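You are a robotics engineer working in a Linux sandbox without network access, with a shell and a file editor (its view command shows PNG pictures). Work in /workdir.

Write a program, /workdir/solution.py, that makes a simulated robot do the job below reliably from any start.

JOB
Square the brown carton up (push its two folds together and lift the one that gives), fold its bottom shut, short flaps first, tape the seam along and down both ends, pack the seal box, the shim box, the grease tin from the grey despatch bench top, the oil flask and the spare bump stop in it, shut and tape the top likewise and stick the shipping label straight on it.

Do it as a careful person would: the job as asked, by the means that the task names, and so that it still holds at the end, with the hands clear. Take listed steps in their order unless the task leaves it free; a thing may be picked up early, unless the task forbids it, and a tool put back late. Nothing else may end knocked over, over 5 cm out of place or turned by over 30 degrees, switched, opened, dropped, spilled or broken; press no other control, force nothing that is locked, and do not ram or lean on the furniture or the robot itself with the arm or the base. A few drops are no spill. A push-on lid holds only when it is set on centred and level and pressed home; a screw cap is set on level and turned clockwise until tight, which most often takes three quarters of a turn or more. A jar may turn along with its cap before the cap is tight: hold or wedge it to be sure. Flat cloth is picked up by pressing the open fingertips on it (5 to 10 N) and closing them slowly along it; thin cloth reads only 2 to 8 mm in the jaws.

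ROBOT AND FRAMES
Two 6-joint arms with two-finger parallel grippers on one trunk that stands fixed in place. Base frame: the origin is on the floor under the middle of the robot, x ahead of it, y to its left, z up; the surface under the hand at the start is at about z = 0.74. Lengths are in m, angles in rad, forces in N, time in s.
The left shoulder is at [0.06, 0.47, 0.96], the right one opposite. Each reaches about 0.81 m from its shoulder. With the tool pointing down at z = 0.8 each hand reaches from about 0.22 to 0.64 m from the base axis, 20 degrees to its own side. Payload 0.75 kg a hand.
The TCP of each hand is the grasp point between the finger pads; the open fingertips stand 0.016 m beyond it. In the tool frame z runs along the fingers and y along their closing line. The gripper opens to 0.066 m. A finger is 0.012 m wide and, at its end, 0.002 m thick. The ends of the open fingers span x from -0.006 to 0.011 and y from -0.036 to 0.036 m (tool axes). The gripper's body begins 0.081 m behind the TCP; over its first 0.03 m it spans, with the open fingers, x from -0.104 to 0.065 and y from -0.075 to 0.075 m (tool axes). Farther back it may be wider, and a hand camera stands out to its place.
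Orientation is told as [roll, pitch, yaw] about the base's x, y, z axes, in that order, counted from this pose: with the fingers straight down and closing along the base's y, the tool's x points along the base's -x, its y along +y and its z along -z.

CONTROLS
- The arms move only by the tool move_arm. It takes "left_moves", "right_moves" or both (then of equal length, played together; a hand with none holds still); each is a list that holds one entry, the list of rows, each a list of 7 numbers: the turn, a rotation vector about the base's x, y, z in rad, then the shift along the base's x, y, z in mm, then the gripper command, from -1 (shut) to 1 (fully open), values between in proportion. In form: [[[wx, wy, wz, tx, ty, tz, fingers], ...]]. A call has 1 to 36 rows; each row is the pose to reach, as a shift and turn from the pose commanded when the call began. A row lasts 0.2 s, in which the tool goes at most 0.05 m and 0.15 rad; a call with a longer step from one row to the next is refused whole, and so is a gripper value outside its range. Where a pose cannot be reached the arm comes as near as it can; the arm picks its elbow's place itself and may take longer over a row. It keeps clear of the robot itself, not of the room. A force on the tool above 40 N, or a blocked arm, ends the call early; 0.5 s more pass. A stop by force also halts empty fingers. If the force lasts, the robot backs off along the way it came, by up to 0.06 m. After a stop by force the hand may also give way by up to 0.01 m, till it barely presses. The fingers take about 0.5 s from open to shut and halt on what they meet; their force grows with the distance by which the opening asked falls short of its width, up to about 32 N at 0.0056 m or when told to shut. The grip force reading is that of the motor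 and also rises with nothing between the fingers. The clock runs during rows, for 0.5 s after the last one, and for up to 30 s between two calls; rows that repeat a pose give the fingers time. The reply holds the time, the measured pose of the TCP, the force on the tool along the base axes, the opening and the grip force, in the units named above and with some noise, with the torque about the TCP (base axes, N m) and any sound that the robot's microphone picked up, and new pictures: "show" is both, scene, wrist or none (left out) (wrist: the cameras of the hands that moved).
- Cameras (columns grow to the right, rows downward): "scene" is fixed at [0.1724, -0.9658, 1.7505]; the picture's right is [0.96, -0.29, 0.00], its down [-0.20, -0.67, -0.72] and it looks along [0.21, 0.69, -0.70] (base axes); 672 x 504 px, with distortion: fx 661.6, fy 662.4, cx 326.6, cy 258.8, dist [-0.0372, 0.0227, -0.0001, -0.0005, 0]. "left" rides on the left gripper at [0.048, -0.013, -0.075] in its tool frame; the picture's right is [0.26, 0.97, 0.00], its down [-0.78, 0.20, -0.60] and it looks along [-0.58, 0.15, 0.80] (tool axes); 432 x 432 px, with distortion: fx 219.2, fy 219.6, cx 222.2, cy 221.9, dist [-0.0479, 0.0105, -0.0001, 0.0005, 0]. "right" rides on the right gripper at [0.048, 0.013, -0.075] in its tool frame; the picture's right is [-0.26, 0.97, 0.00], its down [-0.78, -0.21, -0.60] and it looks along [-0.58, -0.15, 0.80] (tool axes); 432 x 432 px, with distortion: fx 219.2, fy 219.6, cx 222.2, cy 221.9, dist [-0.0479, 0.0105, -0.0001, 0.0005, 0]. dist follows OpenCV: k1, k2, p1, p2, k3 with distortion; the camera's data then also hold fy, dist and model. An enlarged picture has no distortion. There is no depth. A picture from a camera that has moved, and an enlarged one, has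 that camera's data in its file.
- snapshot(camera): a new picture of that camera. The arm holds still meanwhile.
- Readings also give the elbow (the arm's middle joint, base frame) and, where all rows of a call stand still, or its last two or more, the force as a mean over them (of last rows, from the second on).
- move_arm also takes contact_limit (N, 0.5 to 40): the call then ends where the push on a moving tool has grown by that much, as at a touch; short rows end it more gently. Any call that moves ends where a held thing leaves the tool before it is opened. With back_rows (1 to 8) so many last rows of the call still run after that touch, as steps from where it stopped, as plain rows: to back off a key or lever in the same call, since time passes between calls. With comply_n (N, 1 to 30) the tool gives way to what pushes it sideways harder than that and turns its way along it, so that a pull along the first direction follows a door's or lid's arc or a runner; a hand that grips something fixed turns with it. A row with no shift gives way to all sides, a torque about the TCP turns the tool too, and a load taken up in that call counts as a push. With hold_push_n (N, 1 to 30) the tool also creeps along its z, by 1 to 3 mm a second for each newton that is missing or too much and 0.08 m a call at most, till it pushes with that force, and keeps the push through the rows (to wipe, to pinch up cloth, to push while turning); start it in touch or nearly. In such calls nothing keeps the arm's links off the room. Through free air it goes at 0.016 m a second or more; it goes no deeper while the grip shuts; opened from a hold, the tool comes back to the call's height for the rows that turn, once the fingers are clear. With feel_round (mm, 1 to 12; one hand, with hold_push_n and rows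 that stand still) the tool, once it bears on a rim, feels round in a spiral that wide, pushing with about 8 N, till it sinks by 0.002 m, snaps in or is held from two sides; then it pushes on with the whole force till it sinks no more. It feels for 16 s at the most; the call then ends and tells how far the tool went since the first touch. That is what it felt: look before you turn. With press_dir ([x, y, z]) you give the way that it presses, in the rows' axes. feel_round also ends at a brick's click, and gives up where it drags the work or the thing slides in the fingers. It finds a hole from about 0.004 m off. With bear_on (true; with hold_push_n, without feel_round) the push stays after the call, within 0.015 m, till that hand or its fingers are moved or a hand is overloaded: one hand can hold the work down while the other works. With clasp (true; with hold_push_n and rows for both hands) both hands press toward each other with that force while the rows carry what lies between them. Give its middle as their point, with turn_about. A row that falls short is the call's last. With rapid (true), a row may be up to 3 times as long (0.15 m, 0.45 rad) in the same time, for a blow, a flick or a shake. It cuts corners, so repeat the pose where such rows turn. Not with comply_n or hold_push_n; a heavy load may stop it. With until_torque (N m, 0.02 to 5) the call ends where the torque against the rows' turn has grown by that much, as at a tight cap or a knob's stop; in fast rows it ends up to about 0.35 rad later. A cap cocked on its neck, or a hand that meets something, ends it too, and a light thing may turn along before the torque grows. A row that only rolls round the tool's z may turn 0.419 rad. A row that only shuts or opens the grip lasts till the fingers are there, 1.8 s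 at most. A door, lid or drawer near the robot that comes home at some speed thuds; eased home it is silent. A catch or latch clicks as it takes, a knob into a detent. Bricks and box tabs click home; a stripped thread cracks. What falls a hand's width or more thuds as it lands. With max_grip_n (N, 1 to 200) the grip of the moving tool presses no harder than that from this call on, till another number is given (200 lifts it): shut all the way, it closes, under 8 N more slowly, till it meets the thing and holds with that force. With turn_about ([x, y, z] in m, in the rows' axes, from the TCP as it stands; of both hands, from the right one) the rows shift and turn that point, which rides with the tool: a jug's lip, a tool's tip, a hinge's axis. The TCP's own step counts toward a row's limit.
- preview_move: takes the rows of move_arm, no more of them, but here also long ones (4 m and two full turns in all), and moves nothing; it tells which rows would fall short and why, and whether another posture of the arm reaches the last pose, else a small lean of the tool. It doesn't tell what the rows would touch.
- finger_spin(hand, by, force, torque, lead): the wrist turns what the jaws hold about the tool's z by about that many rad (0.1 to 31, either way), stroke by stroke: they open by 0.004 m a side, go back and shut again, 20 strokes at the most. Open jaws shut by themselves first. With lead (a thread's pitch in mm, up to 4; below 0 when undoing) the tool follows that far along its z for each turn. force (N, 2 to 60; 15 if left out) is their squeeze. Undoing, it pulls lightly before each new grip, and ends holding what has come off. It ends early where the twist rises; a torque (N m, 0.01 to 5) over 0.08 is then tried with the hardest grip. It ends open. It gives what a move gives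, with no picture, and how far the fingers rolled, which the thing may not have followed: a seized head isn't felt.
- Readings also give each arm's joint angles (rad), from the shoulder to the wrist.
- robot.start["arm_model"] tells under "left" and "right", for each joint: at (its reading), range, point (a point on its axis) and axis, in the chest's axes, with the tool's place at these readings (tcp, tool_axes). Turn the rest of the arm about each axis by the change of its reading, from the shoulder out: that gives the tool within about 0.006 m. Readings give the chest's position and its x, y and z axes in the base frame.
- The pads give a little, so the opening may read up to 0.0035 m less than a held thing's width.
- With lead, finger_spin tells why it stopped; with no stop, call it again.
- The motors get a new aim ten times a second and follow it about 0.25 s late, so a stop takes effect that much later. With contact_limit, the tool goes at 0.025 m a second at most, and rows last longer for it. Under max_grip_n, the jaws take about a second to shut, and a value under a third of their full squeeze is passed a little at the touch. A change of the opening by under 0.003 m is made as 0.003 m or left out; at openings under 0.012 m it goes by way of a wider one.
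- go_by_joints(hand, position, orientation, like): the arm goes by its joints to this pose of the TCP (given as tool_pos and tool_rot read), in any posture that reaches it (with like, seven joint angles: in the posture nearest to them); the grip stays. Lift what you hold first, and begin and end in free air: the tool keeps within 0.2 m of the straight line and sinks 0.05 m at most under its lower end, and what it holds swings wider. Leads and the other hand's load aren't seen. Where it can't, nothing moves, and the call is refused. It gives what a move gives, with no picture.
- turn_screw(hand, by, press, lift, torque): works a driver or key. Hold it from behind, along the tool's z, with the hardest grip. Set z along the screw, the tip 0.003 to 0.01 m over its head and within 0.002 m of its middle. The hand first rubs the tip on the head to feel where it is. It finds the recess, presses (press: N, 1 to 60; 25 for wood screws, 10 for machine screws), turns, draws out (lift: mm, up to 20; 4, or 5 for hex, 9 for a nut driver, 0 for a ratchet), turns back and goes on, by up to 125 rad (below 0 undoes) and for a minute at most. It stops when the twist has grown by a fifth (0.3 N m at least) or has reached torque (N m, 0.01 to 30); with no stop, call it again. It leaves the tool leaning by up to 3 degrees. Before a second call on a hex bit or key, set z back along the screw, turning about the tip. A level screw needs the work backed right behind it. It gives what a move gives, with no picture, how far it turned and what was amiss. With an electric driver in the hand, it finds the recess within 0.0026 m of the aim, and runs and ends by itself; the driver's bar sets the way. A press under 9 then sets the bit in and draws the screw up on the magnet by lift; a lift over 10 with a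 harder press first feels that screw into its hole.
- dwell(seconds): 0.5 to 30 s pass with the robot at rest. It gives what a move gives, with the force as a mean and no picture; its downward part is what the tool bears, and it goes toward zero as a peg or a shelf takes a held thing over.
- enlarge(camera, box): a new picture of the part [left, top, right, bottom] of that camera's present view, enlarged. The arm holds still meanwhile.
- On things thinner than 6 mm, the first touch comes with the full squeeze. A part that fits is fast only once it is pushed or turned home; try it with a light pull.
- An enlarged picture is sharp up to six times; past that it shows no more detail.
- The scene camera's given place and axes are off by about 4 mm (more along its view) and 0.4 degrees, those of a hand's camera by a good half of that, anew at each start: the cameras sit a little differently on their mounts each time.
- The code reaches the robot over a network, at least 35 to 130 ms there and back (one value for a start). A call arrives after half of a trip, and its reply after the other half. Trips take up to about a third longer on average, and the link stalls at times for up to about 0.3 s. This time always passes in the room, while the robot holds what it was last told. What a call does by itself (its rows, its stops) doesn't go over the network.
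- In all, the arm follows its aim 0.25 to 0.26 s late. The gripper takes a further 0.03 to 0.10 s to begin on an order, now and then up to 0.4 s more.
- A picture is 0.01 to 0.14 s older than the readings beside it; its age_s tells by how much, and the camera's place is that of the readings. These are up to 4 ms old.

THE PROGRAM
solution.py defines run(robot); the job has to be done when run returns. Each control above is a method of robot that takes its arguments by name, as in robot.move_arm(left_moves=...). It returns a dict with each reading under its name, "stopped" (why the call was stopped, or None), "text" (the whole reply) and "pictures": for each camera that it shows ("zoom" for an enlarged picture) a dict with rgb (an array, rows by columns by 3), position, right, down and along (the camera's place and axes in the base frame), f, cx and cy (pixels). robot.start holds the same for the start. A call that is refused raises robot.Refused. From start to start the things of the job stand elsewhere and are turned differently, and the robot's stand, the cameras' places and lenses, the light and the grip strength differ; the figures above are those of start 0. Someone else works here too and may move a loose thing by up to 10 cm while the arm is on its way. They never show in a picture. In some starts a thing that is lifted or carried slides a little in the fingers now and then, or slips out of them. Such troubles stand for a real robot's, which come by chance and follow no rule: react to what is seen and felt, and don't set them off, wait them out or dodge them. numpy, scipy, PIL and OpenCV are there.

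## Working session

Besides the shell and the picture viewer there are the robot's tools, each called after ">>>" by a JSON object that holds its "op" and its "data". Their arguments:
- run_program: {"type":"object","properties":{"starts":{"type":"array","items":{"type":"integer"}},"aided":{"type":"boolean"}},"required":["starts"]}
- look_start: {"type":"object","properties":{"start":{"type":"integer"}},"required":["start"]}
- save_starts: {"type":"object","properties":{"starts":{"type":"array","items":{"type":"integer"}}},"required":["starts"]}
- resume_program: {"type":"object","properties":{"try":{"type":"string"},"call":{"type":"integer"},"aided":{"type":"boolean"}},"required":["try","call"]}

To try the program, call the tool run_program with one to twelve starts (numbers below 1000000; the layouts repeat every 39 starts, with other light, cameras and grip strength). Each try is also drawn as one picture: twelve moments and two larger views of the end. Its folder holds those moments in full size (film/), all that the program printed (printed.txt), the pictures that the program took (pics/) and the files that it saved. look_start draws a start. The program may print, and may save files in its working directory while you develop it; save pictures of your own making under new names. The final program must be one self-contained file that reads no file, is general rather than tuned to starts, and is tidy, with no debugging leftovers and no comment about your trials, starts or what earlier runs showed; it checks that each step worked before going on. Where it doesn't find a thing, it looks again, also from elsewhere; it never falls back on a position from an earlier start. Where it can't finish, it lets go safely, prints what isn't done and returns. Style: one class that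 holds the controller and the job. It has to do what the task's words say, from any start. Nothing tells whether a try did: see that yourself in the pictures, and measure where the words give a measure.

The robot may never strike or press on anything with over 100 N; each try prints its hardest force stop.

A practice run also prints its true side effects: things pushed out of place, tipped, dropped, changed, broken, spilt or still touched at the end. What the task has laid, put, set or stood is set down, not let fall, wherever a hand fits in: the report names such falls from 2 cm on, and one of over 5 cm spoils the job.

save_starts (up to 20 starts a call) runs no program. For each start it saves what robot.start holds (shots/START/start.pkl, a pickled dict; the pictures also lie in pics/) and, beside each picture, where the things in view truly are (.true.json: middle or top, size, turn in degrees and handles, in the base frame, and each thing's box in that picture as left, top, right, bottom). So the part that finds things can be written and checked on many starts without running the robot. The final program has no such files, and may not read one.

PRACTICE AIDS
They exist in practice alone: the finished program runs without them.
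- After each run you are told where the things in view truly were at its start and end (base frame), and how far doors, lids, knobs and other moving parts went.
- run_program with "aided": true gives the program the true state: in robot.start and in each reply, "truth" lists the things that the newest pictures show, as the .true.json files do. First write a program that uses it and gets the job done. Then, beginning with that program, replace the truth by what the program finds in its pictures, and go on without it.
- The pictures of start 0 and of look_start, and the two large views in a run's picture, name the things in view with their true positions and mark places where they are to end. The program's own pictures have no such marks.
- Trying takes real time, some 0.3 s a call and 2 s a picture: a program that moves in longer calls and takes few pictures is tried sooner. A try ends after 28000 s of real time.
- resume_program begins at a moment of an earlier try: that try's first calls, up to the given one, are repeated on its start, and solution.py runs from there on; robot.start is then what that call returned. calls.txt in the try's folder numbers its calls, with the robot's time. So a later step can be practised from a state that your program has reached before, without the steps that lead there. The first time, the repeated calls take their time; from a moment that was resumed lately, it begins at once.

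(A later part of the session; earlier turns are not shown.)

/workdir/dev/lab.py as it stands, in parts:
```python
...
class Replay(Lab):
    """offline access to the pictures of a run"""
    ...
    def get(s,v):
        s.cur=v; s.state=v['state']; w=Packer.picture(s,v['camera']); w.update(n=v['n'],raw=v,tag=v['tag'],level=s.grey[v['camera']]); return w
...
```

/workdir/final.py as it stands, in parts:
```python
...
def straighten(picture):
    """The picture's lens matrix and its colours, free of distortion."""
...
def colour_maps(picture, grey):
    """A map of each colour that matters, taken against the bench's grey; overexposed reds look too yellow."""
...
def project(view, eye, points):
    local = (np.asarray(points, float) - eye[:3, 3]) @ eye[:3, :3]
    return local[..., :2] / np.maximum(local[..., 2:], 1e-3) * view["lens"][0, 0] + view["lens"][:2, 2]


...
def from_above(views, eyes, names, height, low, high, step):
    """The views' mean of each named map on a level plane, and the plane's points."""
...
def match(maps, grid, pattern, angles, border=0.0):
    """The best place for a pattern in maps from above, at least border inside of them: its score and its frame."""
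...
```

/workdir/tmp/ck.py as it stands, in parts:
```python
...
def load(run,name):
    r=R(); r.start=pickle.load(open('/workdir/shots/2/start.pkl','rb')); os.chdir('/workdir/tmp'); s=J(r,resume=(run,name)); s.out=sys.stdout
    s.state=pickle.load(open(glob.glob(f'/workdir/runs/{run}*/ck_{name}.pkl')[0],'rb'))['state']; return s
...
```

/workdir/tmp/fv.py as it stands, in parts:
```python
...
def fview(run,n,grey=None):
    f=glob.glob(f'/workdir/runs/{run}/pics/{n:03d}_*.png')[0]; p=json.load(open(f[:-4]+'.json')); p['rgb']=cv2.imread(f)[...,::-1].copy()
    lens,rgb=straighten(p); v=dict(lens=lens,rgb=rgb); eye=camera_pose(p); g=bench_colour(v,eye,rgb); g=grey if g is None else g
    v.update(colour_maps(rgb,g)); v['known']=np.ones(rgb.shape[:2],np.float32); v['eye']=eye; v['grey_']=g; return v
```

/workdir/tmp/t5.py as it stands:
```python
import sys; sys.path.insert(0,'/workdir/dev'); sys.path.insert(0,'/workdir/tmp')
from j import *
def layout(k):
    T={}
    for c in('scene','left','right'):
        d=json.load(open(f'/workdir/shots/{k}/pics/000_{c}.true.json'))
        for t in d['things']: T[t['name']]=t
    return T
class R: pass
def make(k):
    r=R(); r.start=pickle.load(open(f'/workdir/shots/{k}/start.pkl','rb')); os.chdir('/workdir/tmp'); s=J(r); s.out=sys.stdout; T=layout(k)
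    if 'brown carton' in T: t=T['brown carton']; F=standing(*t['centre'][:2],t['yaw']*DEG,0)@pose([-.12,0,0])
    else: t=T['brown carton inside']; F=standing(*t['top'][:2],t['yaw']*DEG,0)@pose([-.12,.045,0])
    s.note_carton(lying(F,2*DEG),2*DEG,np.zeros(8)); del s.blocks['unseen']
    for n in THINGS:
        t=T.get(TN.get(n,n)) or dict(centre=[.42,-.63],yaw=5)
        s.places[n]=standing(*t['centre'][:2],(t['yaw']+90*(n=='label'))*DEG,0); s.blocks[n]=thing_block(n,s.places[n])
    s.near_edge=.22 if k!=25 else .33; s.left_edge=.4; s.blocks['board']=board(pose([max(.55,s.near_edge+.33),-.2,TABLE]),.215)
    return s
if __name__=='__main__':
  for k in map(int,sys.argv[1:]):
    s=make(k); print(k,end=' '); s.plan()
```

```bash
cd /workdir && cat src/g_tape.py src/h_job.py src/z_run.py
```

```text
    # ------------------------------------------------------------ taping

    def take_gun(self):
        """Raises the tape gun's handle in a light grip, so that it pivots to a steep lean, then grips it hard."""

        def ease(place, lean, tilt):
            grasp = gun_grasp(lean, tilt)
            way = [hovering("right", place @ grasp), place @ grasp @ pose(-0.04 * Z), *raising(place, grasp)]
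            gaps = {name: self.gap("right", way[:3], [block])
                    for name, block in self.blocks.items() if name not in ("tape gun", "bench")}
            body = min(gaps.pop("stand"), gaps.pop("right shoulder"))
            tightest = min(room("right", way) / 0.18, body / 0.03, min(gaps.values()) / 0.01, 1)
            return tightest + 0.006 * lean - 0.015 * abs(tilt)

        def choose(place):
            choices = product((40, 30, 20, 10, 0), (0, 8, -8, 15, -15))
            return gun_grasp(*max(choices, key=lambda angles: ease(place, *angles)))

        grasp = self.pick("tape gun", "right", choose, 12)
        self.gun_way = raising(self.places["tape gun"], grasp)
        if not self.holds("right"):
            self.release("right", 0.02)
            raise Trouble("the tape gun was not gripped")
        self.move(speed=0.05, rest=3, right=self.gun_way[1:-1])
        self.move(grip={"right": -1}, rest=6, options={"max_grip_n": 200})
        top = self.gun_way[-1]
        self.move(speed=0.08, free=["right"], right=[top, leaned("right", shifted(top, 0.05 * Z))])
        self.held["right"] = "tape gun", inverse(gun_grasp(GUN_LEAN))

    def sight_gun(self):
        """Holds the tape gun over the carton's far end, and sees how it has come to sit in the fingers."""
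        for station in ((0.16, 0.105), (0.13, 0.095), (0.18, 0.12)):
            grasp = inverse(self.held["right"][1])
            self.travel(right=leaned("right", gun_frame(self.carton, *station, 90) @ grasp))
            views, tool = [self.picture("left"), self.picture("scene")], self.tool("right")
            eyes = [self.eye(view) for view in views]
            x, score = fit_shape(views, eyes, lambda x: tape_boxes(tool @ inverse(nudged(grasp, x))),
                                 ("tape", "red"), [0.008, 0.002, 0.005, 0.01, 0.25, 0.01])
            if score > 0.4:
                self.held["right"] = "tape gun", inverse(nudged(grasp, x))
                return
        raise Trouble("the tape gun was not seen in the hand")

    def return_gun(self):
        """Lays the tape gun back; its head comes down first and turns it level in the fingers."""
        self.withdraw("left")
        self.travel(right=leaned("right", shifted(self.gun_way[-1], 0.03 * Z)))
        self.move(free=["right"], right=self.gun_way[:-3:-1])
        self.move(speed=0.035, right=self.gun_way[-3::-1])
        self.held["right"] = "tape gun", inverse(self.gun_way[0]) @ self.places["tape gun"]
        self.release("right", 0.022)
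        self.move(free=["right"], right=self.back_and_up("right", 0.025, 0.1))

    def roll(self, *stations, speed=0.04):
        """Takes the gun's roller through stations of the carton, and gives where it got to.

        A station is the roller's x and z, the gun's dip, and the push along x and along z.
        """
        gun, way = self.held["right"][1], []
        for x, z, dip, along, up in stations:
            frame = gun_frame(self.carton, x + 0.001 * along, z + 0.0005 * up, dip) @ inverse(gun)
            way.append(pressed("right", frame, self.carton[:3, :3] @ [along, 0, up], apply(gun, ROLLER)))
        self.move(speed=speed, right=way)
        return apply(inverse(self.carton) @ self.tool("right") @ gun, ROLLER)

    def tape_far_end(self):
        """Rolls the tape up the far end, feeling for the wall and its edge, and on to the top.

        Where the push pries the fingers apart, the hand goes on by as much, so that the roller still presses enough.
        """
        self.roll((AT_END + 0.022, AT_TOP + 0.025, 90, 0, 0), (AT_END + 0.018, 0.016, 90, 0, 0), speed=0.08)
        self.rest_free(["right"])
        wall = self.roll((AT_END + 0.005, 0.009, 90, 0, 0), (AT_END, 0.009, 90, -2.5, 0), speed=0.025)[0]
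        pried = np.clip(wall - 0.005 - self.roll((wall, 0.009, 90, -4.5, 0), speed=0.03)[0], 0, 0.007)
        self.roll(*[(wall - pried, z + pried / 2, 90, -4.5, 0) for z in (0.009, 0.045)], speed=0.03)
        for z in np.arange(-0.012, 0.015, 0.005):
            if self.roll((wall, AT_TOP + z, 90, -3.5, 0), speed=0.03)[0] < wall - 0.023:
                break
        self.roll((wall - 0.027, AT_TOP, 88, 0, -7), speed=0.025)
        if self.roll((0.04, AT_TOP, 80, -1, -8))[0] > 0.075:
            raise Trouble("the roller does not run along the seam")

    def tape_near_end(self):
        """Rolls the tape on along the seam and down the near end, and cuts it there."""
        level = self.roll((-0.03, AT_TOP, 60, -1, -7), (-0.08, AT_TOP, 36, -1, -6.5), (-0.1, AT_TOP, 35, -1, -6.5))[2]
        for x in np.arange(-0.115, -0.165, -0.005):
            x, _, z = self.roll((x, AT_TOP, 35, -1, -6), speed=0.03)
            if z < level - 0.0065:
                break
        else:
            raise Trouble("the roller did not get over the near edge")
        wall = self.roll((x, 0.044, 35, 1, 0), (x + 0.003, 0.044, 35, 3, 0), speed=0.03)[0]
        pried = self.roll((wall, 0.044, 35, 5, 0), (wall, 0.028, 35, 5, 0), speed=0.03)[0] - wall
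        low = np.clip(0.007 + 1.4 * pried, 0.015, 0.023)
        self.roll((wall, low, 35, 5, 0), speed=0.03)
        self.roll((wall, low, 56, 3.5, 0))
        self.roll((-0.16, low, 56, 0, 0), (-0.162, 0.095, 56, 0, 0), (-0.07, 0.125, 66, 0, 0), speed=0.06)
        self.rest_free(["right"])

    def run_tape(self):
        """Tapes the seam and both ends, while the left hand holds the carton: astride the seam, then beside it."""
        carton = self.carton
        self.tape_far_end()
        lifted = on_long_flap("left", carton, 90, -0.012)
        self.move(speed=0.06, free=["left"], left=[lifted, shifted(lifted, carton[:3, :3] @ [-0.02, 0, 0.028])])
        self.move(free=["left"], left=beside_seam(carton, -0.025))
        self.move(speed=0.05, left=[beside_seam(carton, 0.003), pressed("left", beside_seam(carton, 0.003), -12 * Z)])
        self.tape_near_end()
        away = leaned("left", shifted(beside_seam(carton, 0), 0.08 * Z + 0.05 * carton[:3, 1]))
        self.move(speed=0.06, free=["left"], left=[beside_seam(carton, -0.012), away])

    def tape_shares(self):
        """How much of the far end's upper part, of the seam and of the near end's upper part is seen to be taped."""
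        carton, views = self.carton, []
        for hand, end in (("right", 1), ("left", -1)):
            target = apply(carton, [end * (LENGTH / 2 - 0.01), 0, ON_END - 0.01])
            steps = [(0.17, 0.04, 0.17), (0.15, 0.1, 0.17), (0.12, 0.16, 0.17), (0.09, 0.16, 0.22)]
            places = [target + carton[:3, :3] @ [end * out, SIDE[hand] * aside, up] for out, aside, up in steps]
            views += self.look(hand, target, places)
        views.append(self.picture("scene"))
        down = np.linspace([LENGTH / 2 + CARD, 0, ON_END - 0.012], [LENGTH / 2 + CARD, 0, ON_END - 0.036], 6)
        seam = np.linspace([-0.106, 0, ON_END], [0.106, 0, ON_END], 40)
        shares = []
        for line, normal in ((down, X), (seam, Z), (down * [-1, 1, 1], -X)):
            points = apply(carton, line[:, None] + np.array([-0.006, 0.006, -0.06, -0.05, 0.05, 0.06])[:, None] * Y)
            taped = np.zeros((len(line), 2), bool)
            for view in views:
                eye = self.eye(view)
                if unit(eye[:3, 3] - points[0, 0]) @ carton[:3, :3] @ normal > 0.15:
                    saturation = sample(view["saturation"], project(view, eye, points))
                    taped |= saturation[:, :2] > max(0.45, np.median(saturation[:, 2:]) + 0.1)
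            shares.append(taped.all(axis=1).mean())
        return np.array(shares)

    def taped(self):
        return self.flaps[[0, 2]].min() > 75 * DEG and (self.tape_shares() >= [0.8, 0.92, 0.8]).all()

    def seal(self):
        """Folds the long flaps over the short ones and tapes them."""
        if self.taped():
            return
        if self.jammed:
            self.shift(packing, self.pack_place)
            self.fold_short_flaps()
        self.shift(taping, self.work_place)
        self.fold_long_flaps()
        self.spot("tape gun")
        self.take_gun()
        self.sight_gun()
        self.run_tape()
        self.return_gun()
        self.locate(corner=0.03, flaps=0.02)
        if not self.taped():
            raise Trouble("the tape does not cover the seam and both ends")

    # ------------------------------------------------------------ packing and labelling

    def pack(self, name):
        """Sets an item down at its place in the carton."""

        def choose(place):
            for grasp in self.packing_grasps(name, place):
                return grasp
            raise Trouble(f"the {name} cannot be gripped for packing")

        if self.packed(name):
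            print(f"The {name} slipped out of the fingers into the carton.")
            return
        self.spot(name)
        for _ in range(3):
            if not self.packing_grasps(name, self.places[name]):
                self.park(name)
        self.take_item(name, "left", choose)
        way = into_slot(self.carton, name, self.held["left"][1])
        over = leaned("left", way[0])
        self.travel(left=over)
        for end in (2, 4, 6):
            self.move(speed=0.06, left=way[max(end - 2, 1):end])
            if self.offset("left")[2] > 0.013:
                self.move(speed=0.08, free=["left"], left=way[end - 2:0:-1] + [over])
                self.locate(["left"], 0.02, 0.1)
                raise Trouble("the hand came down on a flap")
        self.move(speed=0.025, left=way[6:])
        if not self.holds("left"):
            raise Trouble(f"the {name} slipped out")
        self.release("left")
        self.move(speed=0.08, free=["left"], left=[shifted(way[-1], 0.12 * Z), over])
        self.locate(["left"], 0.02, 0.05)
        if not self.packed(name):
            raise Trouble(f"the {name} is not in the carton")
        del self.blocks[name]

    def packed(self, name):
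        return (np.abs(apply(inverse(self.carton), self.places[name][:3, 3])[:2]) < [LENGTH / 2, WIDTH / 2]).all()

    def take_label(self):
        """Peels the label off its feeder, with the hand swung so that the arm reaches both feeder and carton."""
        label = self.spot("label")
        places = [slid(self.carton, [x, y, turn])
                  for y in np.arange(0, -0.1, -0.03) for x, turn in ((0, 0), (0, 0.2), (-0.02, -0.2))]
        choices = product(places, sorted(range(-45, 41, 5), key=abs))
        place, self.label_swing = self.best_place(choices, lambda choice: labelling(label, choice[1], choice[0]))
        self.shift(partial(labelling, label, self.label_swing), place)
        self.withdraw("right")
        label = self.spot("label")
        way = peeling(label, self.label_swing)
        self.travel(grip={"left": -0.3}, left=way[0])
        self.settle("left")
        self.move(speed=0.05, free=["left"], left=way[1])
        self.settle("left")
        self.move(grip={"left": -1}, rest=5, options={"max_grip_n": 200})
        self.move(speed=0.04, left=way[2:])
        self.move(free=["left"], left=self.raised("left", 0.12))
        if self.find_near("label", [self.picture("scene")], label, 0.01, 10) is not None:
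            raise Trouble("the label did not come off its feeder")
        self.held["left"] = "label", inverse(way[1]) @ label

    def dab(self, x, y):
        """Presses the right fingertips on a spot of the label."""
        self.move(speed=0.06, free=["right"], right=[self.raised("right", 0.025), dabbing(self.carton, x, y, 0.012)])
        self.move(speed=0.025, right=dabbing(self.carton, x, y, -0.008))

    def lay_label(self):
        """Lays the label along the carton's top, and lets it go once the right hand has pressed its far end on."""
        way = laying(self.carton, self.label_swing)
        self.travel(left=way[0])
        self.settle("left")
        self.move(speed=0.04, left=way[1:5])
        del self.held["left"]
        self.travel(grip={"right": -1}, right=dabbing(self.carton, 0.04, 0, 0.03))
        self.dab(0.035, 0)
        self.move(grip={"left": -0.7}, rest=3)
        self.move(speed=0.03, left=way[5])
        self.move(free=["left"], left=way[6])

    def label_turn(self):
        """By how many degrees the label on the carton's top is askew, or None if it is not there."""
        middle, views = apply(self.carton, [0, LABEL_Y, ON_END]), self.views_of(self.carton[:3, 3], SIDE)
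        maps, grid = self.above(views, ["light"], middle[2], middle[:2] - 0.11, middle[:2] + 0.11, 0.0015)
        angles = bearing(self.carton[:, 0]) + np.arange(-44, 45, 2) * DEG
        score, frame = match(maps, grid, THINGS["label"][3][:2], angles)
        if score < 0.25 or np.linalg.norm(frame[:3, 3] - middle) > 0.04:
            return None
        return (bearing(frame[:, 0]) - bearing(self.carton[:, 0])) / DEG

    def label(self):
        """Sticks the label on the carton's top and presses it down all over."""
        if "left" not in self.held and self.label_turn() is None:
            self.take_label()
        if "left" in self.held:
            self.lay_label()
        self.travel(grip={"right": -1}, right=dabbing(self.carton, 0.04, 0, 0.03))
        for x, y in product((0.04, 0.012, -0.016, -0.044), (0, 0.024, -0.024)):
            self.dab(x, y)
        self.move(free=["right"], right=self.raised("right", 0.08))
        self.locate(corner=0.02, flaps=0.01)
        turn = self.label_turn()
        if turn is None:
            raise Trouble("the label is not on the carton")
        if abs(turn) > 8:
            print(f"The label is {abs(turn):.0f} degrees askew.")

    # ------------------------------------------------------------ the job

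    def let_go(self, keep=None):
        """Gets both hands free, and empty but for the thing to keep."""
        for hand in SIDE:
            if hand in self.held and not self.holds(hand):
                self.release(hand, 0.066)
            if hand not in self.held and self.grip[hand] < -0.9:
                self.move(grip={hand: -0.5}, rest=3)
        for hand in SIDE:
            start = self.goal[hand] if hand in self.held else self.back_off(hand, 0.015)
            with suppress(Trouble):
                self.move(speed=0.06, free=[hand], **{hand: [start, leaned(hand, shifted(start, 0.06 * Z))]})
        for hand, (name, _) in list(self.held.items()):
            if name == "tape gun":
                self.return_gun()
            elif name != keep:
                self.set_down(hand, self.places[name])

    def recover(self):
        """Lets go after a step went wrong, and looks how the carton now stands."""
        self.let_go(keep="label")
        if "carton" in self.blocks:
            self.locate(corner=0.2, flaps=0.3)
        self.upset = False

    def attempt(self, step, *arguments, tries=4):
        """Does a step, and begins it anew if it goes wrong."""
        for count in range(1, tries + 1):
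            try:
                if self.upset:
                    self.recover()
                return step(*arguments)
            except Trouble as trouble:
                self.note_trouble(trouble)
                if count == tries:
                    raise

    def note_trouble(self, trouble):
        print(f"At {self.state['time_s']:.0f} s: {trouble}.")
        self.upset = True

    def prepare(self):
        self.survey()
        self.plan()

    def steps(self):
        return [("find the things", self.prepare),
                ("make room on the bench", self.clear_bench),
                ("square the carton up", self.square),
                ("stand it up", self.stand_up),
                ("fold the bottom's short flaps", self.fold_short_flaps),
                ("shut and tape the bottom", self.seal),
                ("turn the carton over", self.turn_over),
                *[(f"pack the {name}", self.pack, name) for name in SLOTS],
                ("fold the top's short flaps", self.fold_short_flaps),
                ("shut and tape the top", self.seal),
                ("stick the label on", self.label)]

    def work(self):
        """Does the steps in turn, tells what could not be done and takes the hands away."""
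        left_to_do = self.steps()
        try:
            while left_to_do:
                self.attempt(*left_to_do[0][1:])
                del left_to_do[0]
            print("The carton is packed, taped and labelled.")
        except Exception as failure:
            print(f"Giving up ({failure!r}). Not done:", "; ".join(step[0] for step in left_to_do))
            with suppress(Trouble):
                self.let_go()
        for hand in [*SIDE, *SIDE]:
            with suppress(Trouble):
                self.withdraw(hand)


def run(robot):
    Packer(robot).work()
```

```bash
cd /workdir && cat tmp/t74.py tmp/fv.py; sed -n 1,80p dev/lab.py; cat dev/g43.py; ls runs | tail -30
```

```text
from fv import *
ims=[]; g=None
for n in (548,551,554,557,560):
    v=fview('125_start64',n,g); g=v['grey_']; L,W,H,pat=THINGS['spare bump stop']; c=np.array([.379,.182])
    maps,grid=from_above([v],[v['eye']],{'orange','light','dark'},TABLE+H,c-.062,c+.062,.001)
    sc,P=match(maps,grid,pat,[0],L+.005); print(n,round(sc,2),((P[:2,3]-c)*1e3).round(0),v['eye'][:3,3])
    im=cv2.remap(v['rgb'],project(v,v['eye'],grid).astype(np.float32),None,cv2.INTER_LINEAR); u=((P[:2,3]-grid[0,0,:2])*1e3)[::-1].astype(int).tolist(); cv2.circle(im,u,19,(0,255,0),1)
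    ims.append(np.vstack([im]+[np.dstack([np.uint8(np.clip(maps[k]*(400 if k=='light' else 255)+(128 if k=='light' else 0),0,255))]*3) for k in('orange','dark','light')]))
sheet(ims,5,scale=1.6)
"""views from a finished run's pictures, with the cameras' read places"""
from ck import *
import json
def fview(run,n,grey=None):
    f=glob.glob(f'/workdir/runs/{run}/pics/{n:03d}_*.png')[0]; p=json.load(open(f[:-4]+'.json')); p['rgb']=cv2.imread(f)[...,::-1].copy()
    lens,rgb=straighten(p); v=dict(lens=lens,rgb=rgb); eye=camera_pose(p); g=bench_colour(v,eye,rgb); g=grey if g is None else g
    v.update(colour_maps(rgb,g)); v['known']=np.ones(rgb.shape[:2],np.float32); v['eye']=eye; v['grey_']=g; return v
"""dev wrapper round src/*: logging, truth, checkpoints"""
from scipy.optimize import least_squares
import glob,pickle,os,sys,json,time
for _f in sorted(glob.glob('/workdir/src/*.py')):
    if os.path.basename(_f)[0] in 'ab': exec(compile(open(_f).read(),_f,'exec'))
_fs=[f for f in sorted(glob.glob('/workdir/src/*.py')) if os.path.basename(f)[0] not in 'abz']
_t=''.join(open(f).read() for f in _fs); open('/workdir/tmp/_cls.py','w').write(_t); exec(compile(_t,'/workdir/tmp/_cls.py','exec'))
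_fit=fit_shape; LAST=[0]
def fit_shape(*a):
    r=_fit(*a); LAST[0]=r[1]; return r
np.set_printoptions(precision=3,suppress=True,linewidth=200)
WALLS=('front','right','back','left')
NOSAVE=('fold_pushes','robot','out','views','raw')
def feet(s):
    for hand in SIDE: s.blocks[hand + " foot"] = pose(shoulder(hand) - 0.13 * Z), [0.104, 0.062, 0.055]
class Lab(Packer):
    def __init__(s,robot,resume=None):
        s.robot=robot; s.out=open('log.txt','w'); s.views=[]
        if resume:
            s.__dict__.update(pickle.load(open(glob.glob(f'/workdir/runs/{resume[0]}/ck_{resume[1]}.pkl')[0],'rb'))); s.state.update(robot.start); s.postures=[getattr(s,"carton",None)]; feet(s); return
        super().__init__(robot); s.n=0; s.truth={}; s.true_flaps=np.zeros(8); s.take(robot.start)
    def dry(s): return 'Fake' in str(s.robot)
    def p(s,*a): print(f'[{s.n} {s.state.get("time_s"):.0f}]',*a,file=s.out,flush=True)
    def take(s,r):
        s.fresh={t['name'].replace('brown carton ','').replace('brown ',''):t for t in r.get('truth',[]) or []}; s.truth.update(s.fresh)
    def call(s,name,**k):
        r=super().call(name,**k); s.n+=1; s.take(r); s.raw=r
        ex=[l[:160] for l in r['text'].split('\n') if not l.startswith(('time_s','left_','right_','chest','left joints','right joints','taken','stops so')) and name!='enlarge']
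        if ex: s.p('text',ex)
        return r
    def picture(s,camera,box=None):
        v=super().picture(camera,box); v['n']=s.n
        s.views.append(dict(n=s.n,camera=camera,box=box,picture=next(iter(s.raw['pictures'].values())),state={k:a for k,a in s.state.items() if k not in('pictures','text','truth')},truth=s.fresh,tag=getattr(s,'tag',''))); return v
    def st(s,*a,hands=SIDE):
        s.p(*a,*[f"{h[0].upper()} {s.tool(h)[:3,3]} e{((s.tool(h)-s.goal[h])[:3,3]*1e3).round(0)} F{np.round(s.state[h+'_force']).astype(int)} o{s.state[h+'_opening']:.4f}" for h in hands])
    def true_carton(s):
        """frame with z to the bottom flaps, corner angle, flaps (bottom, top)"""
        T=s.truth; th=[T[w]['now'] if w!='back wall' else 180-T[w]['now'] for w in('left wall','right wall','back wall') if w in T]; th=np.mean(th)*DEG if th else np.pi/2
        names=['carton','right wall','back wall','left wall']+[f'{w} {e} flap' for e in('bottom','top') for w in WALLS]
        for k,n in enumerate(names[4:]):
            if n in T: s.true_flaps[k]=T[n]['now']*DEG
        M=carton_panels(np.eye(4),th,s.true_flaps)[0]; K=[k for k,n in enumerate(names) if n in T]
        if len(K)<3: return None,th,s.true_flaps
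        A=M[K]; B=np.array([T[names[k]]['centre'] for k in K]); R=Rotation.align_vectors(B-B.mean(0),A-A.mean(0))[0].as_matrix()
        return pose(B.mean(0)-R@A.mean(0),R),th,s.true_flaps.copy()
    def tell(s,tag='',cams=('scene',)):
        if cams: s.truth={}
        for c in cams: s.picture(c)
        C,th,f=s.true_carton(); T=s.truth; fl=' '.join(e[0]+'['+' '.join(f"{T[f'{w} {e} flap']['now']:.0f}" if f'{w} {e} flap' in T else '?' for w in WALLS)+']' for e in('bottom','top'))
        s.p(tag,*(() if C is None else ('TRUE',C[:3,3],f'{bearing(C[:3,0])/DEG:.1f}','z',C[:3,2].round(2))),f'th{th/DEG:.0f}',fl); return C,th,f
    def ck(s,name,*a):
        s.call('dwell',seconds=0.5); d={k:v for k,v in s.__dict__.items() if k not in NOSAVE}; d['state']={k:v for k,v in s.state.items() if k!='pictures'}
        pickle.dump(d,open(f'ck_{name}.pkl','wb')); s.p('CK',name,s.n,*a)
    def save(s): pickle.dump(dict(views=s.views,**{k:v for k,v in s.__dict__.items() if k in('errors','grey','mount','fold','carton','blocks','places')}),open('views.pkl','wb'))
class Replay(Lab):
    """offline access to the pictures of a run"""
    def __init__(s,run):
        s.dir=glob.glob(f'/workdir/runs/{run}')[0]; d=pickle.load(open(s.dir+'/views.pkl','rb')); s.saved=d.pop('views'); s.__dict__.update(d); s.n=0; s.out=sys.stdout; s.truth={}; s.true_flaps=np.zeros(8)
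        for v in s.saved: s.truth.update(v['truth'])
    def call(s,name,**k): return dict(pictures={'x':s.cur['picture']})
    def get(s,v):
        s.cur=v; s.state=v['state']; w=Packer.picture(s,v['camera']); w.update(n=v['n'],raw=v,tag=v['tag'],level=s.grey[v['camera']]); return w
def rgb_of(view):
    p=view['raw']['picture']; L=view['lens']
    return cv2.undistort(p['rgb'],L+np.diag([0,p['fy']-p['f'],0]),np.array(p['dist'],float),None,L) if 'dist' in p else p['rgb'].copy()
def sheet(ims,cols,path='/workdir/tmp/m1.png',scale=1.):
    ims=[cv2.resize(i,None,fx=scale,fy=scale,interpolation=cv2.INTER_AREA) for i in ims]
    h=max(i.shape[0] for i in ims); w=max(i.shape[1] for i in ims); M=np.zeros((h*-(-len(ims)//cols),w*cols,3),np.uint8)
    for k,i in enumerate(ims): M[k//cols*h:k//cols*h+i.shape[0],k%cols*w:k%cols*w+i.shape[1]]=i if i.ndim==3 else i[...,None]
    cv2.imwrite(path,M[...,::-1])
def overlay(s,view,boxes):
    im=rgb_of(view); im[view['known']<.5]=im[view['known']<.5]//2+np.uint8([0,0,70])
    if boxes is not None:
        w,sp,px,n=outline(view,s.eye(view),boxes); o=warm_edges(view,px,n,2.)
        for u,k in zip(px,o): cv2.circle(im,np.round(u).astype(int).tolist(),1,(0,255,0) if np.isfinite(k) else (255,0,255),-1)
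    return im
from j import *
def run(robot):
    s=J(robot,resume=(CFG['from'],'survey')); s.errors={c:np.zeros(18) for c in CAMERAS}; s.way={h:np.zeros(6) for h in SIDE}; s.rest_free(SIDE); s.goal={h:s.tool(h) for h in SIDE}
    s.grip={'left':1,'right':-1}; s.held['right']='tape gun',inverse(gun_grasp(53))
    def note(t):
        s.call('snapshot',camera='right'); T=s.tool('right'); r=apply(T@s.held['right'][1],[.02,0,.029])-T[:3,3]
        s.gun_note(f"{t} lever {np.cross(r,-Z)@T[:3,1]*1e3:.0f} grip {s.state['right_gripper_force']} o {s.opening('right')}")
    way=raising(s.places['tape gun'],gun_grasp(40)); a=s.aim['right']; e=s.solve('right',leaned('right',shifted(way[-1],0.03*Z)),np.zeros(6))
    try:
        for t in CFG['seq']:
            if t>1: s.call('dwell',seconds=t)
            else: s.swing(right=forward('right',a+t*(e-a)))
            note(t)
    except Trouble as x: s.p(x); note('x')
123_start10
123_start12
123_start21
123_start25
123_start28
123_start30
124_start31
124_start32
124_start33
124_start34
124_start35
124_start36
124_start38
124_start60
125_start43
125_start44
125_start46
125_start49
125_start52
125_start56
125_start64
125_start68
126_start43
127_start43
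128_start43
129_start43
130_start43
131_start43
132_start43
133_start43
```

```bash
cd /workdir && cat tmp/ck.py; cd tmp && python3 t74.py; cat ../runs/125_start64/printed.txt; ls ../runs | wc -l; ls ../runs/*/views.pkl | wc -l; du -sh ../runs; df -h /workdir | tail -1
```

```text
from t5 import *
def load(run,name):
    r=R(); r.start=pickle.load(open('/workdir/shots/2/start.pkl','rb')); os.chdir('/workdir/tmp'); s=J(r,resume=(run,name)); s.out=sys.stdout
    s.state=pickle.load(open(glob.glob(f'/workdir/runs/{run}*/ck_{name}.pkl')[0],'rb'))['state']; return s
def load1(run,name):
    f=glob.glob(f'/workdir/runs/{run}/ck_{name}.pkl')[0]; r=R(); r.start=pickle.load(open('/workdir/shots/2/start.pkl','rb')); s=J.__new__(J); s.robot=r; s.views=[]; s.out=sys.stdout
    s.__dict__.update(pickle.load(open(f,'rb'))); feet(s); return s
import re
def surveys():
    seen={}
    for f in sorted(glob.glob('/workdir/runs/*/ck_survey.pkl')):
        if int(f.split('/')[-2][:3])>=85: seen[int(re.search(r'start(\d+)',f).group(1))%39]=f.split('/')[-2]
    return {k:load1(seen[k],'survey') for k in sorted(seen)}
def limits(s,work,place,top=3):
    got=[]; 
    g=sweep.__globals__; old=g['sweep']
    def sw(poses,points):
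        for i,(h,f) in enumerate(poses):
            q,m=joints_for(h,f); mid,r=arm_balls(h,q); got.append((m/7,f'{i}{h[0]}:joint{np.argmin(np.r_[q-JOINT_LOW,JOINT_HIGH-q])%6+1}'))
            for n in ("label","tape gun","board","stand"): got.append(((block_gap(s.blocks[n],mid)-r).min(),f'{i}{h[0]}:{n}'))
        pts=np.reshape(points,(-1,3))
        for n in ("label","tape gun","board","stand"): got.append((block_gap(s.blocks[n],pts).min(),f'carton:{n}'))
        return old(poses,points)
    g['sweep']=sw; work(place); g['sweep']=old
    return ' '.join(f'{n} {v*1e3:.0f}' for v,n in sorted(got)[:top] if v<.02)
548 1.19 [-12.  -3.] [0.365 0.236 1.035]
551 0.82 [11. 15.] [0.438 0.299 0.896]
554 1.02 [ -6. -10.] [0.462 0.286 0.914]
557 0.82 [12. 15.] [0.442 0.299 0.894]
560 1.03 [-6. -9.] [0.462 0.285 0.913]
At 193 s: the shim box cannot be gripped as planned.
At 860 s: the spare bump stop is not where it was seen.
At 889 s: the spare bump stop is not where it was seen.
At 918 s: the spare bump stop is not where it was seen.
At 947 s: the spare bump stop is not where it was seen.
Giving up (Trouble('the spare bump stop is not where it was seen')). Not done: pack the spare bump stop; fold the top's short flaps; shut and tape the top; stick the label on
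219
151
13G	../runs
/dev/vda        252G   14G   68G  17% /
```

View /workdir/tmp/m1.png

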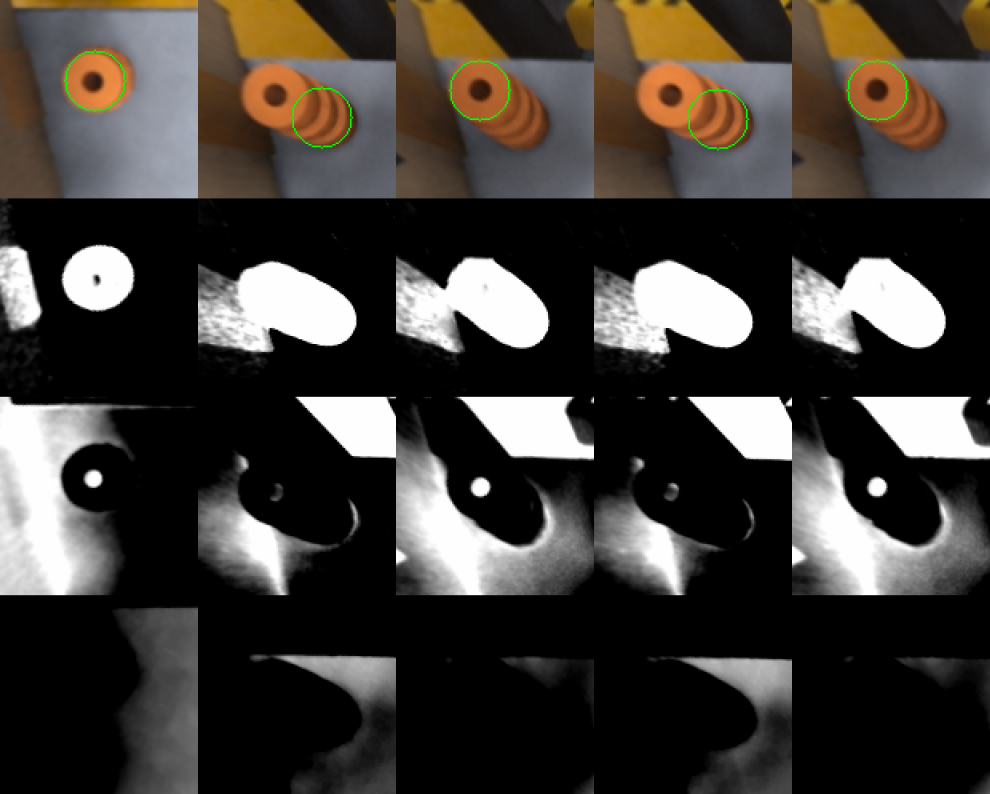

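```bash
cd /workdir/tmp && cat > t75.py <<'E'
# gather close views of the bump stop with truth
from ck import *
out=[]
for f in sorted(glob.glob('/workdir/runs/*/views.pkl')):
    run=f.split('/')[-2]
    if int(run[:3])<85: continue
    try: s=Replay(run)
    except Exception as e: print(run,e); continue
    k=0
    for v in s.saved:
        t=v['truth'].get('spare bump stop')
        if t is None or v['camera']=='scene' : continue
        c=np.array(t['centre']); d=np.linalg.norm(np.array(v['picture']['position'])-c)
        if d>0.36 or abs(c[2]-0.76)>0.01: continue
        if v.get('tag') not in ('spare','clear'): continue
        w=s.get(v); eye=s.eye(w); px=project(w,eye,c+0.02*Z)
        if not (20<px[0]<412 and 20<px[1]<412): continue
        lens,rgb=straighten(v['picture'])
        out.append(dict(run=run,n=v['n'],eye=eye,lens=lens,rgb=rgb.astype(np.float16),grey=s.grey[v['camera']],known=w['known'].astype(np.uint8),c=c,d=d,tag=v['tag'])); k+=1
    print(run,k,end='; ',flush=True)
pickle.dump(out,open('bump.pkl','wb')); print(len(out))
E
time python3 t75.py | tail -c 1500
```

```text
085_start1 0; 085_start13 0; 085_start2 0; 085_start9 0; 086_start9 0; 087_start9 0; 088_start9 0; 089_start9 0; 090_start9 0; 091_start9 0; 092_start9 0; 093_start9 0; 095_start1 0; 095_start10 0; 095_start13 0; 095_start2 0; 095_start25 0; 095_start4 0; 095_start7 0; 095_start9 0; 096_start7 0; 097_start7 0; 098_start7 0; 099_start9 0; 100_start1 0; 100_start10 0; 100_start12 0; 100_start2 0; 100_start25 0; 100_start3 0; 100_start4 0; 100_start7 0; 101_start7 0; 102_start7 0; 103_start4 0; 104_start25 0; 105_start1 0; 105_start11 0; 105_start14 0; 105_start3 0; 105_start5 0; 105_start6 0; 105_start8 0; 105_start9 0; 106_start11 0; 107_start0 0; 107_start15 0; 107_start16 0; 107_start17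 0; 107_start18 0; 107_start19 0; 107_start20 0; 107_start21 0; 108_start10 0; 108_start11 0; 108_start15 0; 108_start17 0; 108_start21 0; 108_start4 0; 108_start5 0; 108_start7 0; 109_start10 0; 109_start13 0; 109_start15 0; 109_start17 0; 109_start25 0; 109_start29 0; 109_start37 0; 109_start4 0; 110_start10 0; 114_start10 0; 114_start22 0; 114_start23 0; 114_start25 0; 114_start27 0; 114_start51 0; 115_start22 0; 116_start22 0; 117_start22 0; 119_start25 0; 120_start10 0; 121_start10 0; 122_start10 0; 123_start10 0; 123_start12 0; 123_start21 0; 123_start25 0; 123_start28 0; 123_start30 0; 0
real	0m17.063s
user	0m1.856s
sys	0m3.375s
```

```bash
cd /workdir/tmp && cat ../dev/j.py; python3 - <<'E'
from ck import *
s=Replay('123_start25'); print(len(s.saved)); 
import collections
print(collections.Counter(v.get('tag') for v in s.saved)); print([list(v['truth'])[:40] for v in s.saved[:1]])
for v in s.saved:
    for k,t in v['truth'].items():
        if 'bump' in k: print(v['n'],v['tag'],v['camera'],t); break
    else: continue
    break
E
```

```text
from lab import *
import traceback,functools
CFG=json.load(open('/workdir/dev/cfg.json'))
TN={'label':'shipping label','tape gun':'red tape gun'}
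def where(e): return [f'{x.name}' for x in traceback.extract_tb(e.__traceback__) if '_cls' in x.filename][-5:]
class J(Lab):
    verbose=False
    def call(s,name,**k):
        r=Packer.call(s,name,**k); s.n+=1; s.take(r); s.raw=r
        ex=[l[:200] for l in r['text'].split('\n') if not l.startswith(('time_s','left_','right_','chest','left joints','right joints','taken','stops so')) and name!='enlarge']
        if ex and not r.get('stopped'): s.p('text',*ex)
        if name=='move_arm':
            F={h:np.linalg.norm(r[h+'_force']) for h in SIDE}
            who=['',*[x.name for x in traceback.extract_stack() if '_cls' in x.filename and x.name not in('move','play','swing','roll','call','<lambda>')]][-1]
            if (s.verbose and who!='travel') or max(F.values())>30: s.st(' ',who,f'{s.span():.4f}')
            if who in CFG.get('film',[]): s.film()
            if who in CFG.get('wrist',[]): s.tag=who; s.picture('left'); s.tag=''
        return r
    def move(s,**k):
        who=['',*[x.name for x in traceback.extract_stack() if '_cls' in x.filename and x.name not in('roll',)]][-1]
        P={h:np.reshape(k[h],(-1,4,4)) for h in SIDE if h in k}; n=max([1]+[len(p) for p in P.values()]); st=CFG.get('split',{}).get(who)
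        if not st or n==1: return super().move(**k)
        for i in range(0,n,st): super().move(**{**k,**{h:p[i:i+st] for h,p in P.items()},'free':k.get('free',()) if i+st>=n else ()})
    def film(s):
        P=s.carton[:3,3]; r=CFG.get('r',.24); keep=dict(s.state); s.truth={}
        if not hasattr(s,'sc'): s.sc={k:v for k,v in s.robot.snapshot(camera='scene')['pictures']['scene'].items() if k not in('rgb','truth')}; s.n+=1
        q=apply(inverse(camera_pose(s.sc)),P); u=q[:2]/q[2]*s.sc['f']+[s.sc['cx'],s.sc['cy']]; w=r/q[2]*s.sc['f']; u=np.clip(u,w,[672-w,504-w])
        s.call('enlarge',camera='scene',box=[int(a) for a in np.r_[u-w,u+w]]); C,th,f=s.tell('   film',())
        if C is not None: s.p('      tips',*[(apply(inverse(C)@s.tool(h),FINGERTIP)*1e3).round(0) for h in SIDE])
    def locate(s,*a,**k):
        before=s.carton; s.truth={k:v for k,v in s.truth.items() if not any(w in k for w in('wall','flap','carton'))}; s.tag='locate'
        try: super().locate(*a,**k)
        finally:
            C,th,f=s.true_carton(); s.tag=''
            if C is not None:
                if C[:3,2]@s.carton[:3,2]<0: C=C@pose(axes=rot(X*np.pi)); f=f[[6,5,4,7,2,1,0,3]]; th=np.pi-th
                d=difference(C,s.carton)*[1e3,1e3,1e3,57.3,57.3,57.3]; m=difference(before,s.carton)*[1e3,1e3,1e3,57.3,57.3,57.3]
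                s.p('locate',s.carton[:2,3],f'{bearing(s.carton[:,0])/DEG:.0f} err',d.round(0)[[0,1,2,5]],'moved',m.round(0)[[0,1,5]],f'th {s.corner/DEG:.0f}/{th/DEG:.0f}',(s.flaps[:4]/DEG).round(0).astype(int),(f/DEG).round(0).astype(int))
        s.p(f'  share {LAST[0]:.2f}')
    def find_near(s,name,views,*a,**k):
        P=super().find_near(name,views,*a,**k); t=s.truth.get(TN.get(name,name))
        if P is None: s.p('find',name,'NONE',t and t['centre'])
        elif t: s.p('find',name,P[:2,3],f'{bearing(P[:,0])/DEG:.0f} err',((P[:2,3]-t['centre'][:2])*1e3).round(0),f"{wrap(bearing(P[:,0])/DEG-t['yaw']-90*(name=='label'),180):.0f}" if 'tin' not in name and 'bump' not in name else '',f"tilt {t['tilt']}" if t['tilt'] else '')
        return P
    upset=barred=jammed=False; misses=[]; fold_pushes=cycle(CFG.get("pushes",(16,19,14,22)))
    def note_trouble(s,e):
        s.p('RECOVER',str(e).replace('a move was stopped (stopped in ','').replace('; the commanded pose is now the measured one)','').replace('(the readings are from after the stop)',''),where(e)); s.st(); s.upset=True
        d={k:v for k,v in s.__dict__.items() if k not in NOSAVE}; d['state']={k:v for k,v in s.state.items() if k!='pictures'}; pickle.dump(d,open(f'ck_t{s.n}.pkl','wb'))
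        s.count=getattr(s,'count',0)+1
        if CFG.get('fatal') and s.count>=CFG['fatal']: raise KeyboardInterrupt
    def plan(s):
        t=time.time(); super().plan(); f=lambda P:f'({P[0,3]:.2f},{P[1,3]:.2f},{bearing(P[:,0])/DEG:.0f})'
        s.p('plan',f(s.fold_place),f(s.work_place),f(s.pack_place),f'slide {s.slide} t{time.time()-t:.0f} edges {s.near_edge:.2f} {s.left_edge:.2f} fit',[round(s.misfit(w(p),("label","tape gun","board","stand"))*1e3) for w,p in ((partial(squaring,slide=s.slide),s.fold_place),(taping,s.work_place),(packing,s.pack_place))])
    def set_down(s,hand,place):
        s.p('set_down',hand,s.held[hand][0],place[:2,3]); return super().set_down(hand,place)
    def release(s,hand,*a):
        n=s.held[hand][0]
        if n in SLOTS and not a and 'carton' in s.blocks and s.tool(hand)[2,3]<.85 and s.flaps[4]>1:
            s.truth.pop(n,0); s.call('snapshot',camera='left'); t=s.truth.get(n)
            if t: s.p('DROP',n[:4],f"{(t['centre'][2]-TABLE-.0075-SLOTS[n][0][2]-THINGS[n][2]/2)*1e3:.0f} t{t['tilt']:.0f} e{s.offset(hand)[2]*1e3:.0f}")
        return super().release(hand,*a)
    def gun_true(s,guess):
        t=s.truth['red tape gun']; hb=np.array([.1535,.0625,.029])
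        def res(x):
            G=nudged(guess,x); R=G[:3,:3]
            return np.r_[(apply(G,[0,0,.029])-t['centre'])*1e3,(apply(G,[-.094,-.0165,.029])-t['handles'][0])*1e3,np.degrees(np.arccos(np.clip(R[2,2],-1,1)))-t['tilt'],
              np.degrees(wrap(np.arctan2(R[1,0],R[0,0])-DEG*t['yaw']))*np.hypot(R[0,0],R[1,0]),(2*np.abs(R[2])@hb-np.diff(t['foot_top_z'])[0])*500,x[3:]]
        return nudged(guess,least_squares(res,np.zeros(6)).x)
    def gun_note(s,tag):
        if 'red tape gun' in s.fresh:
            G=s.gun_true(s.tool('right')@s.held['right'][1]); g=inverse(G)@s.tool('right')
            s.p(tag,'gun in hand',(difference(gun_grasp(52),g)*[1e3,1e3,1e3,57.3,57.3,57.3]).round(1)); return inverse(g)
    def sight_gun(s):
        s.tag='gun'
        try: super().sight_gun(); share=LAST[0]
        finally: s.tag=''
        g=inverse(s.held['right'][1]); T=s.tool('right')@s.held['right'][1]; e=''
        if 'red tape gun' in s.truth: G=s.gun_true(T); e=((apply(T,ROLLER)-apply(G,ROLLER))@s.carton[:3,:3]*1e3).round(0),(rotvec(T@inverse(G))@s.carton[:3,:3]/DEG).round(0)
        s.p(f'sight {share:.2f}',(difference(gun_grasp(40),g)*[1e3,1e3,1e3,57.3,57.3,57.3]).round(1),'err',e)
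    def roll(s,*st,**k):
        r=super().roll(*st,**k)
        if CFG.get('rolls'): s.p('  roll',np.round(st[-1],3),'->',(r*1e3).round(0),f"o{s.opening('right'):.4f}")
        if CFG.get('rolls',0)>1: s.true_roller()
        return r
    def true_roller(s):
        s.truth={}; s.picture('scene'); C,_,_=s.true_carton()
        if C[2,2]<0: C=C@pose(axes=rot(X*np.pi))
        if C[:3,0]@s.carton[:3,0]<0: C=C@pose(axes=rot(Z*np.pi))
        G=inverse(C)@s.gun_true(s.tool('right')@s.held['right'][1])
        D=inverse(s.carton)@C
        s.p('      true roller',(apply(G,ROLLER)*1e3).round(0),'dip',round(np.degrees(np.arctan2(-G[2,0],G[0,0]))),'axle',(G[:3,2]).round(2),'carton',(D[:3,3]*1e3).round(0),f'{bearing(D[:,0])/DEG:.1f}')
    def tape_shares(s):
        s.tag='tape'; r=super().tape_shares(); s.tag=''; s.p('tape',r); return r
    def label_turn(s):
        s.tag='label'; r=super().label_turn(); s.tag=''; t=s.truth.get('shipping label'); s.p('label',r,t and (t['centre'],t['yaw'],t['tilt'])); return r
if CFG.get('patch'): exec(compile(open(f"/workdir/dev/{CFG['patch']}.py").read(),'patch_cls','exec'))
def run(robot):
    res=CFG.get('resume'); s=J(robot,resume=res); go=not res; s.verbose=False
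    try:
        for name,(_,step,*a) in zip('survey clear square stand short1 bottom turn seal shim grease oil spare short2 top label'.split(),s.steps()):
            if go:
                s.verbose=name in CFG.get('verbose',[]); t=time.time(); s.attempt(step,*a); s.ck(name,f'real {time.time()-t:.0f}')
                if name==CFG.get('stop'): break
            go=go or name==res[1]
        s.withdraw(*SIDE); s.p('END')
    except Trouble as e: s.p('TROUBLE',e,where(e)); s.st()
    except KeyboardInterrupt: pass
    except Exception: s.p(traceback.format_exc()[-1500:])
    s.save()
167
Counter({'locate': 78, '': 71, 'gun': 6, 'tape': 6, 'label': 6})
[['seal box', 'inside', 'shim box', 'grease tin', 'oil flask', 'spare bump stop', 'shipping label', 'red tape gun', 'right bottom flap', 'back bottom flap', 'right wall']]
3  right {'name': 'spare bump stop', 'centre': [0.541, 0.007, 0.76], 'size': [0.044, 0.044, 0.04], 'yaw': 117.0, 'tilt': 0, 'foot_top_z': [0.74, 0.78]}
```

```bash
cd /workdir/tmp && sed -i "s/if v.get('tag') not in ('spare','clear'): continue/if v.get('tag') or d>0.33: continue/; s/print(run,k,end='; ',flush=True)//" t75.py && time python3 t75.py | tail -c 300
cat > t76.py <<'E'
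from fv import *
D=pickle.load(open('bump.pkl','rb'))
V=[]
for d in D:
    v=dict(lens=d['lens'],known=d['known'].astype(np.float32),eye=d['eye'],c=d['c'],d=d['d'],id=f"{d['run']}:{d['n']}"); v.update(colour_maps(d['rgb'].astype(np.float32),d['grey'])); V.append(v)
g=None
for n in (548,551,554,557,560):
    v=fview('125_start64',n,g); g=v['grey_']; v.update(c=np.array([.372,.174,.76]),d=.2,id=f'64:{n}'); V.append(v)
M=[]
for v in V:
    v['shade']=np.log(np.maximum(v['value'],.1))
    c=v['c'][:2]; maps,grid=from_above([v],[v['eye']],{'orange','light','dark','value','shade','known'},TABLE+.04,c-.08,c+.08,.0015)
    M.append((v['id'],v['d'],c,maps,grid))
pickle.dump(M,open('bumpm.pkl','wb')); print(len(M))
E
time python3 t76.py
```

```text
890
real	0m47.092s
user	0m45.508s
sys	0m4.598s
bash: 22533 Killed                     python3 t76.py

real	1m1.617s
user	0m5.135s
sys	0m20.825s
```

```bash
cd /workdir/tmp && free -g | head -2; cat > t76.py <<'E'
from fv import *
D=pickle.load(open('bump.pkl','rb')); M=[]
def add(v):
    v['shade']=np.log(np.maximum(v['value'],.1))
    c=v['c'][:2]; maps,grid=from_above([v],[v['eye']],{'orange','light','dark','value','shade','known'},TABLE+.04,c-.08,c+.08,.0015)
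    M.append((v['id'],v['d'],c,maps,grid.astype(np.float32),cv2.remap(np.uint8(v['rgb']),project(v,v['eye'],grid).astype(np.float32),None,cv2.INTER_LINEAR)))
while D:
    d=D.pop(0); v=dict(lens=d['lens'],known=d['known'].astype(np.float32),eye=d['eye'],c=d['c'],d=d['d'],id=f"{d['run']}:{d['n']}",rgb=d['rgb']); v.update(colour_maps(d['rgb'].astype(np.float32),d['grey'])); add(v)
g=None
for n in (548,551,554,557,560):
    v=fview('125_start64',n,g); g=v['grey_']; v.update(c=np.array([.372,.174,.76]),d=.2,id=f'64:{n}'); add(v)
pickle.dump(M,open('bumpm.pkl','wb')); print(len(M))
E
time python3 t76.py
cat > t77.py <<'E'
from fv import *
M=pickle.load(open('bumpm.pkl','rb'))
M=[m for m in M if m[3]['known'][45:62,45:62].min()>.9]
old=THINGS['spare bump stop'][3]
def pat(o1,o2,h,ring=(.007,.016),hole=.0055):
    return [("orange", o1, (0, 0, 0.019), (0, 0, 0.007)), ("orange", -o2, (0, 0, 0.03), (0, 0, 0.022)),("shade", -h, (0, 0, hole)), ("shade", h, (0, 0, ring[1]), (0, 0, ring[0]))]
def ev(name,p,show=0):
    E=[];S=[]
    for id,d,c,maps,grid,im in M:
        sc,P=match(maps,grid.astype(float),p,[0],.027); E.append(np.linalg.norm(P[:2,3]-c)*1e3); S.append(sc)
    E=np.array(E);S=np.array(S); close=np.array([m[1]<.22 for m in M])
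    print(name,len(E),close.sum(),'close: med %.1f p95 %.1f >12:%d'%(np.median(E[close]),np.percentile(E[close],95),(E[close]>12).sum()),'far: med %.1f p95 %.1f >12:%d'%(np.median(E[~close]),np.percentile(E[~close],95),(E[~close]>12).sum()),'score',np.percentile(S,[0,1,5,50]).round(2),E[-5:].round(0))
    return E,S
if __name__=='__main__':
    ev('old',old)
    for a in ((1,.6,.3),(1,.6,.6),(1,.4,.4),(.8,.3,.5),(.7,.3,.4),(.7,.4,.6),(.6,.2,.6)): ev(a,pat(*a))
E
python3 t77.py
```

```text
               total        used        free      shared  buff/cache   available
Mem:               3           0           3           0           0           3
895
old 542 277 close: med 5.0 p95 18.9 >12:28 far: med 5.0 p95 33.7 >12:26 score [0.46 0.72 0.78 1.  ] [ 7. 28.  2. 30.  1.]
(1, 0.6, 0.3) 542 277 close: med 4.0 p95 13.2 >12:17 far: med 4.5 p95 15.1 >12:16 score [0.53 0.77 0.83 1.12] [7. 8. 2. 8. 1.]
(1, 0.6, 0.6) 542 277 close: med 4.0 p95 11.1 >12:12 far: med 4.3 p95 10.7 >12:11 score [0.73 0.85 0.99 1.46] [6. 8. 2. 8. 1.]
(1, 0.4, 0.4) 542 277 close: med 4.0 p95 12.6 >12:15 far: med 4.5 p95 11.9 >12:14 score [0.62 0.82 0.92 1.28] [6. 8. 2. 8. 1.]
(0.8, 0.3, 0.5) 542 277 close: med 4.0 p95 9.8 >12:11 far: med 4.3 p95 10.8 >12:11 score [0.6  0.72 0.83 1.23] [6. 8. 2. 8. 1.]
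(0.7, 0.3, 0.4) 542 277 close: med 4.0 p95 11.1 >12:12 far: med 4.3 p95 10.8 >12:11 score [0.52 0.61 0.7  1.03] [6. 8. 2. 8. 1.]
(0.7, 0.4, 0.6) 542 277 close: med 4.0 p95 8.4 >12:8 far: med 4.1 p95 10.8 >12:11 score [0.53 0.65 0.8  1.23] [6. 8. 2. 8. 1.]
(0.6, 0.2, 0.6) 542 277 close: med 4.0 p95 8.4 >12:6 far: med 4.1 p95 10.8 >12:11 score [0.55 0.62 0.76 1.18] [6. 8. 2. 8. 1.]
real	0m22.837s
user	0m19.762s
sys	0m3.236s
```

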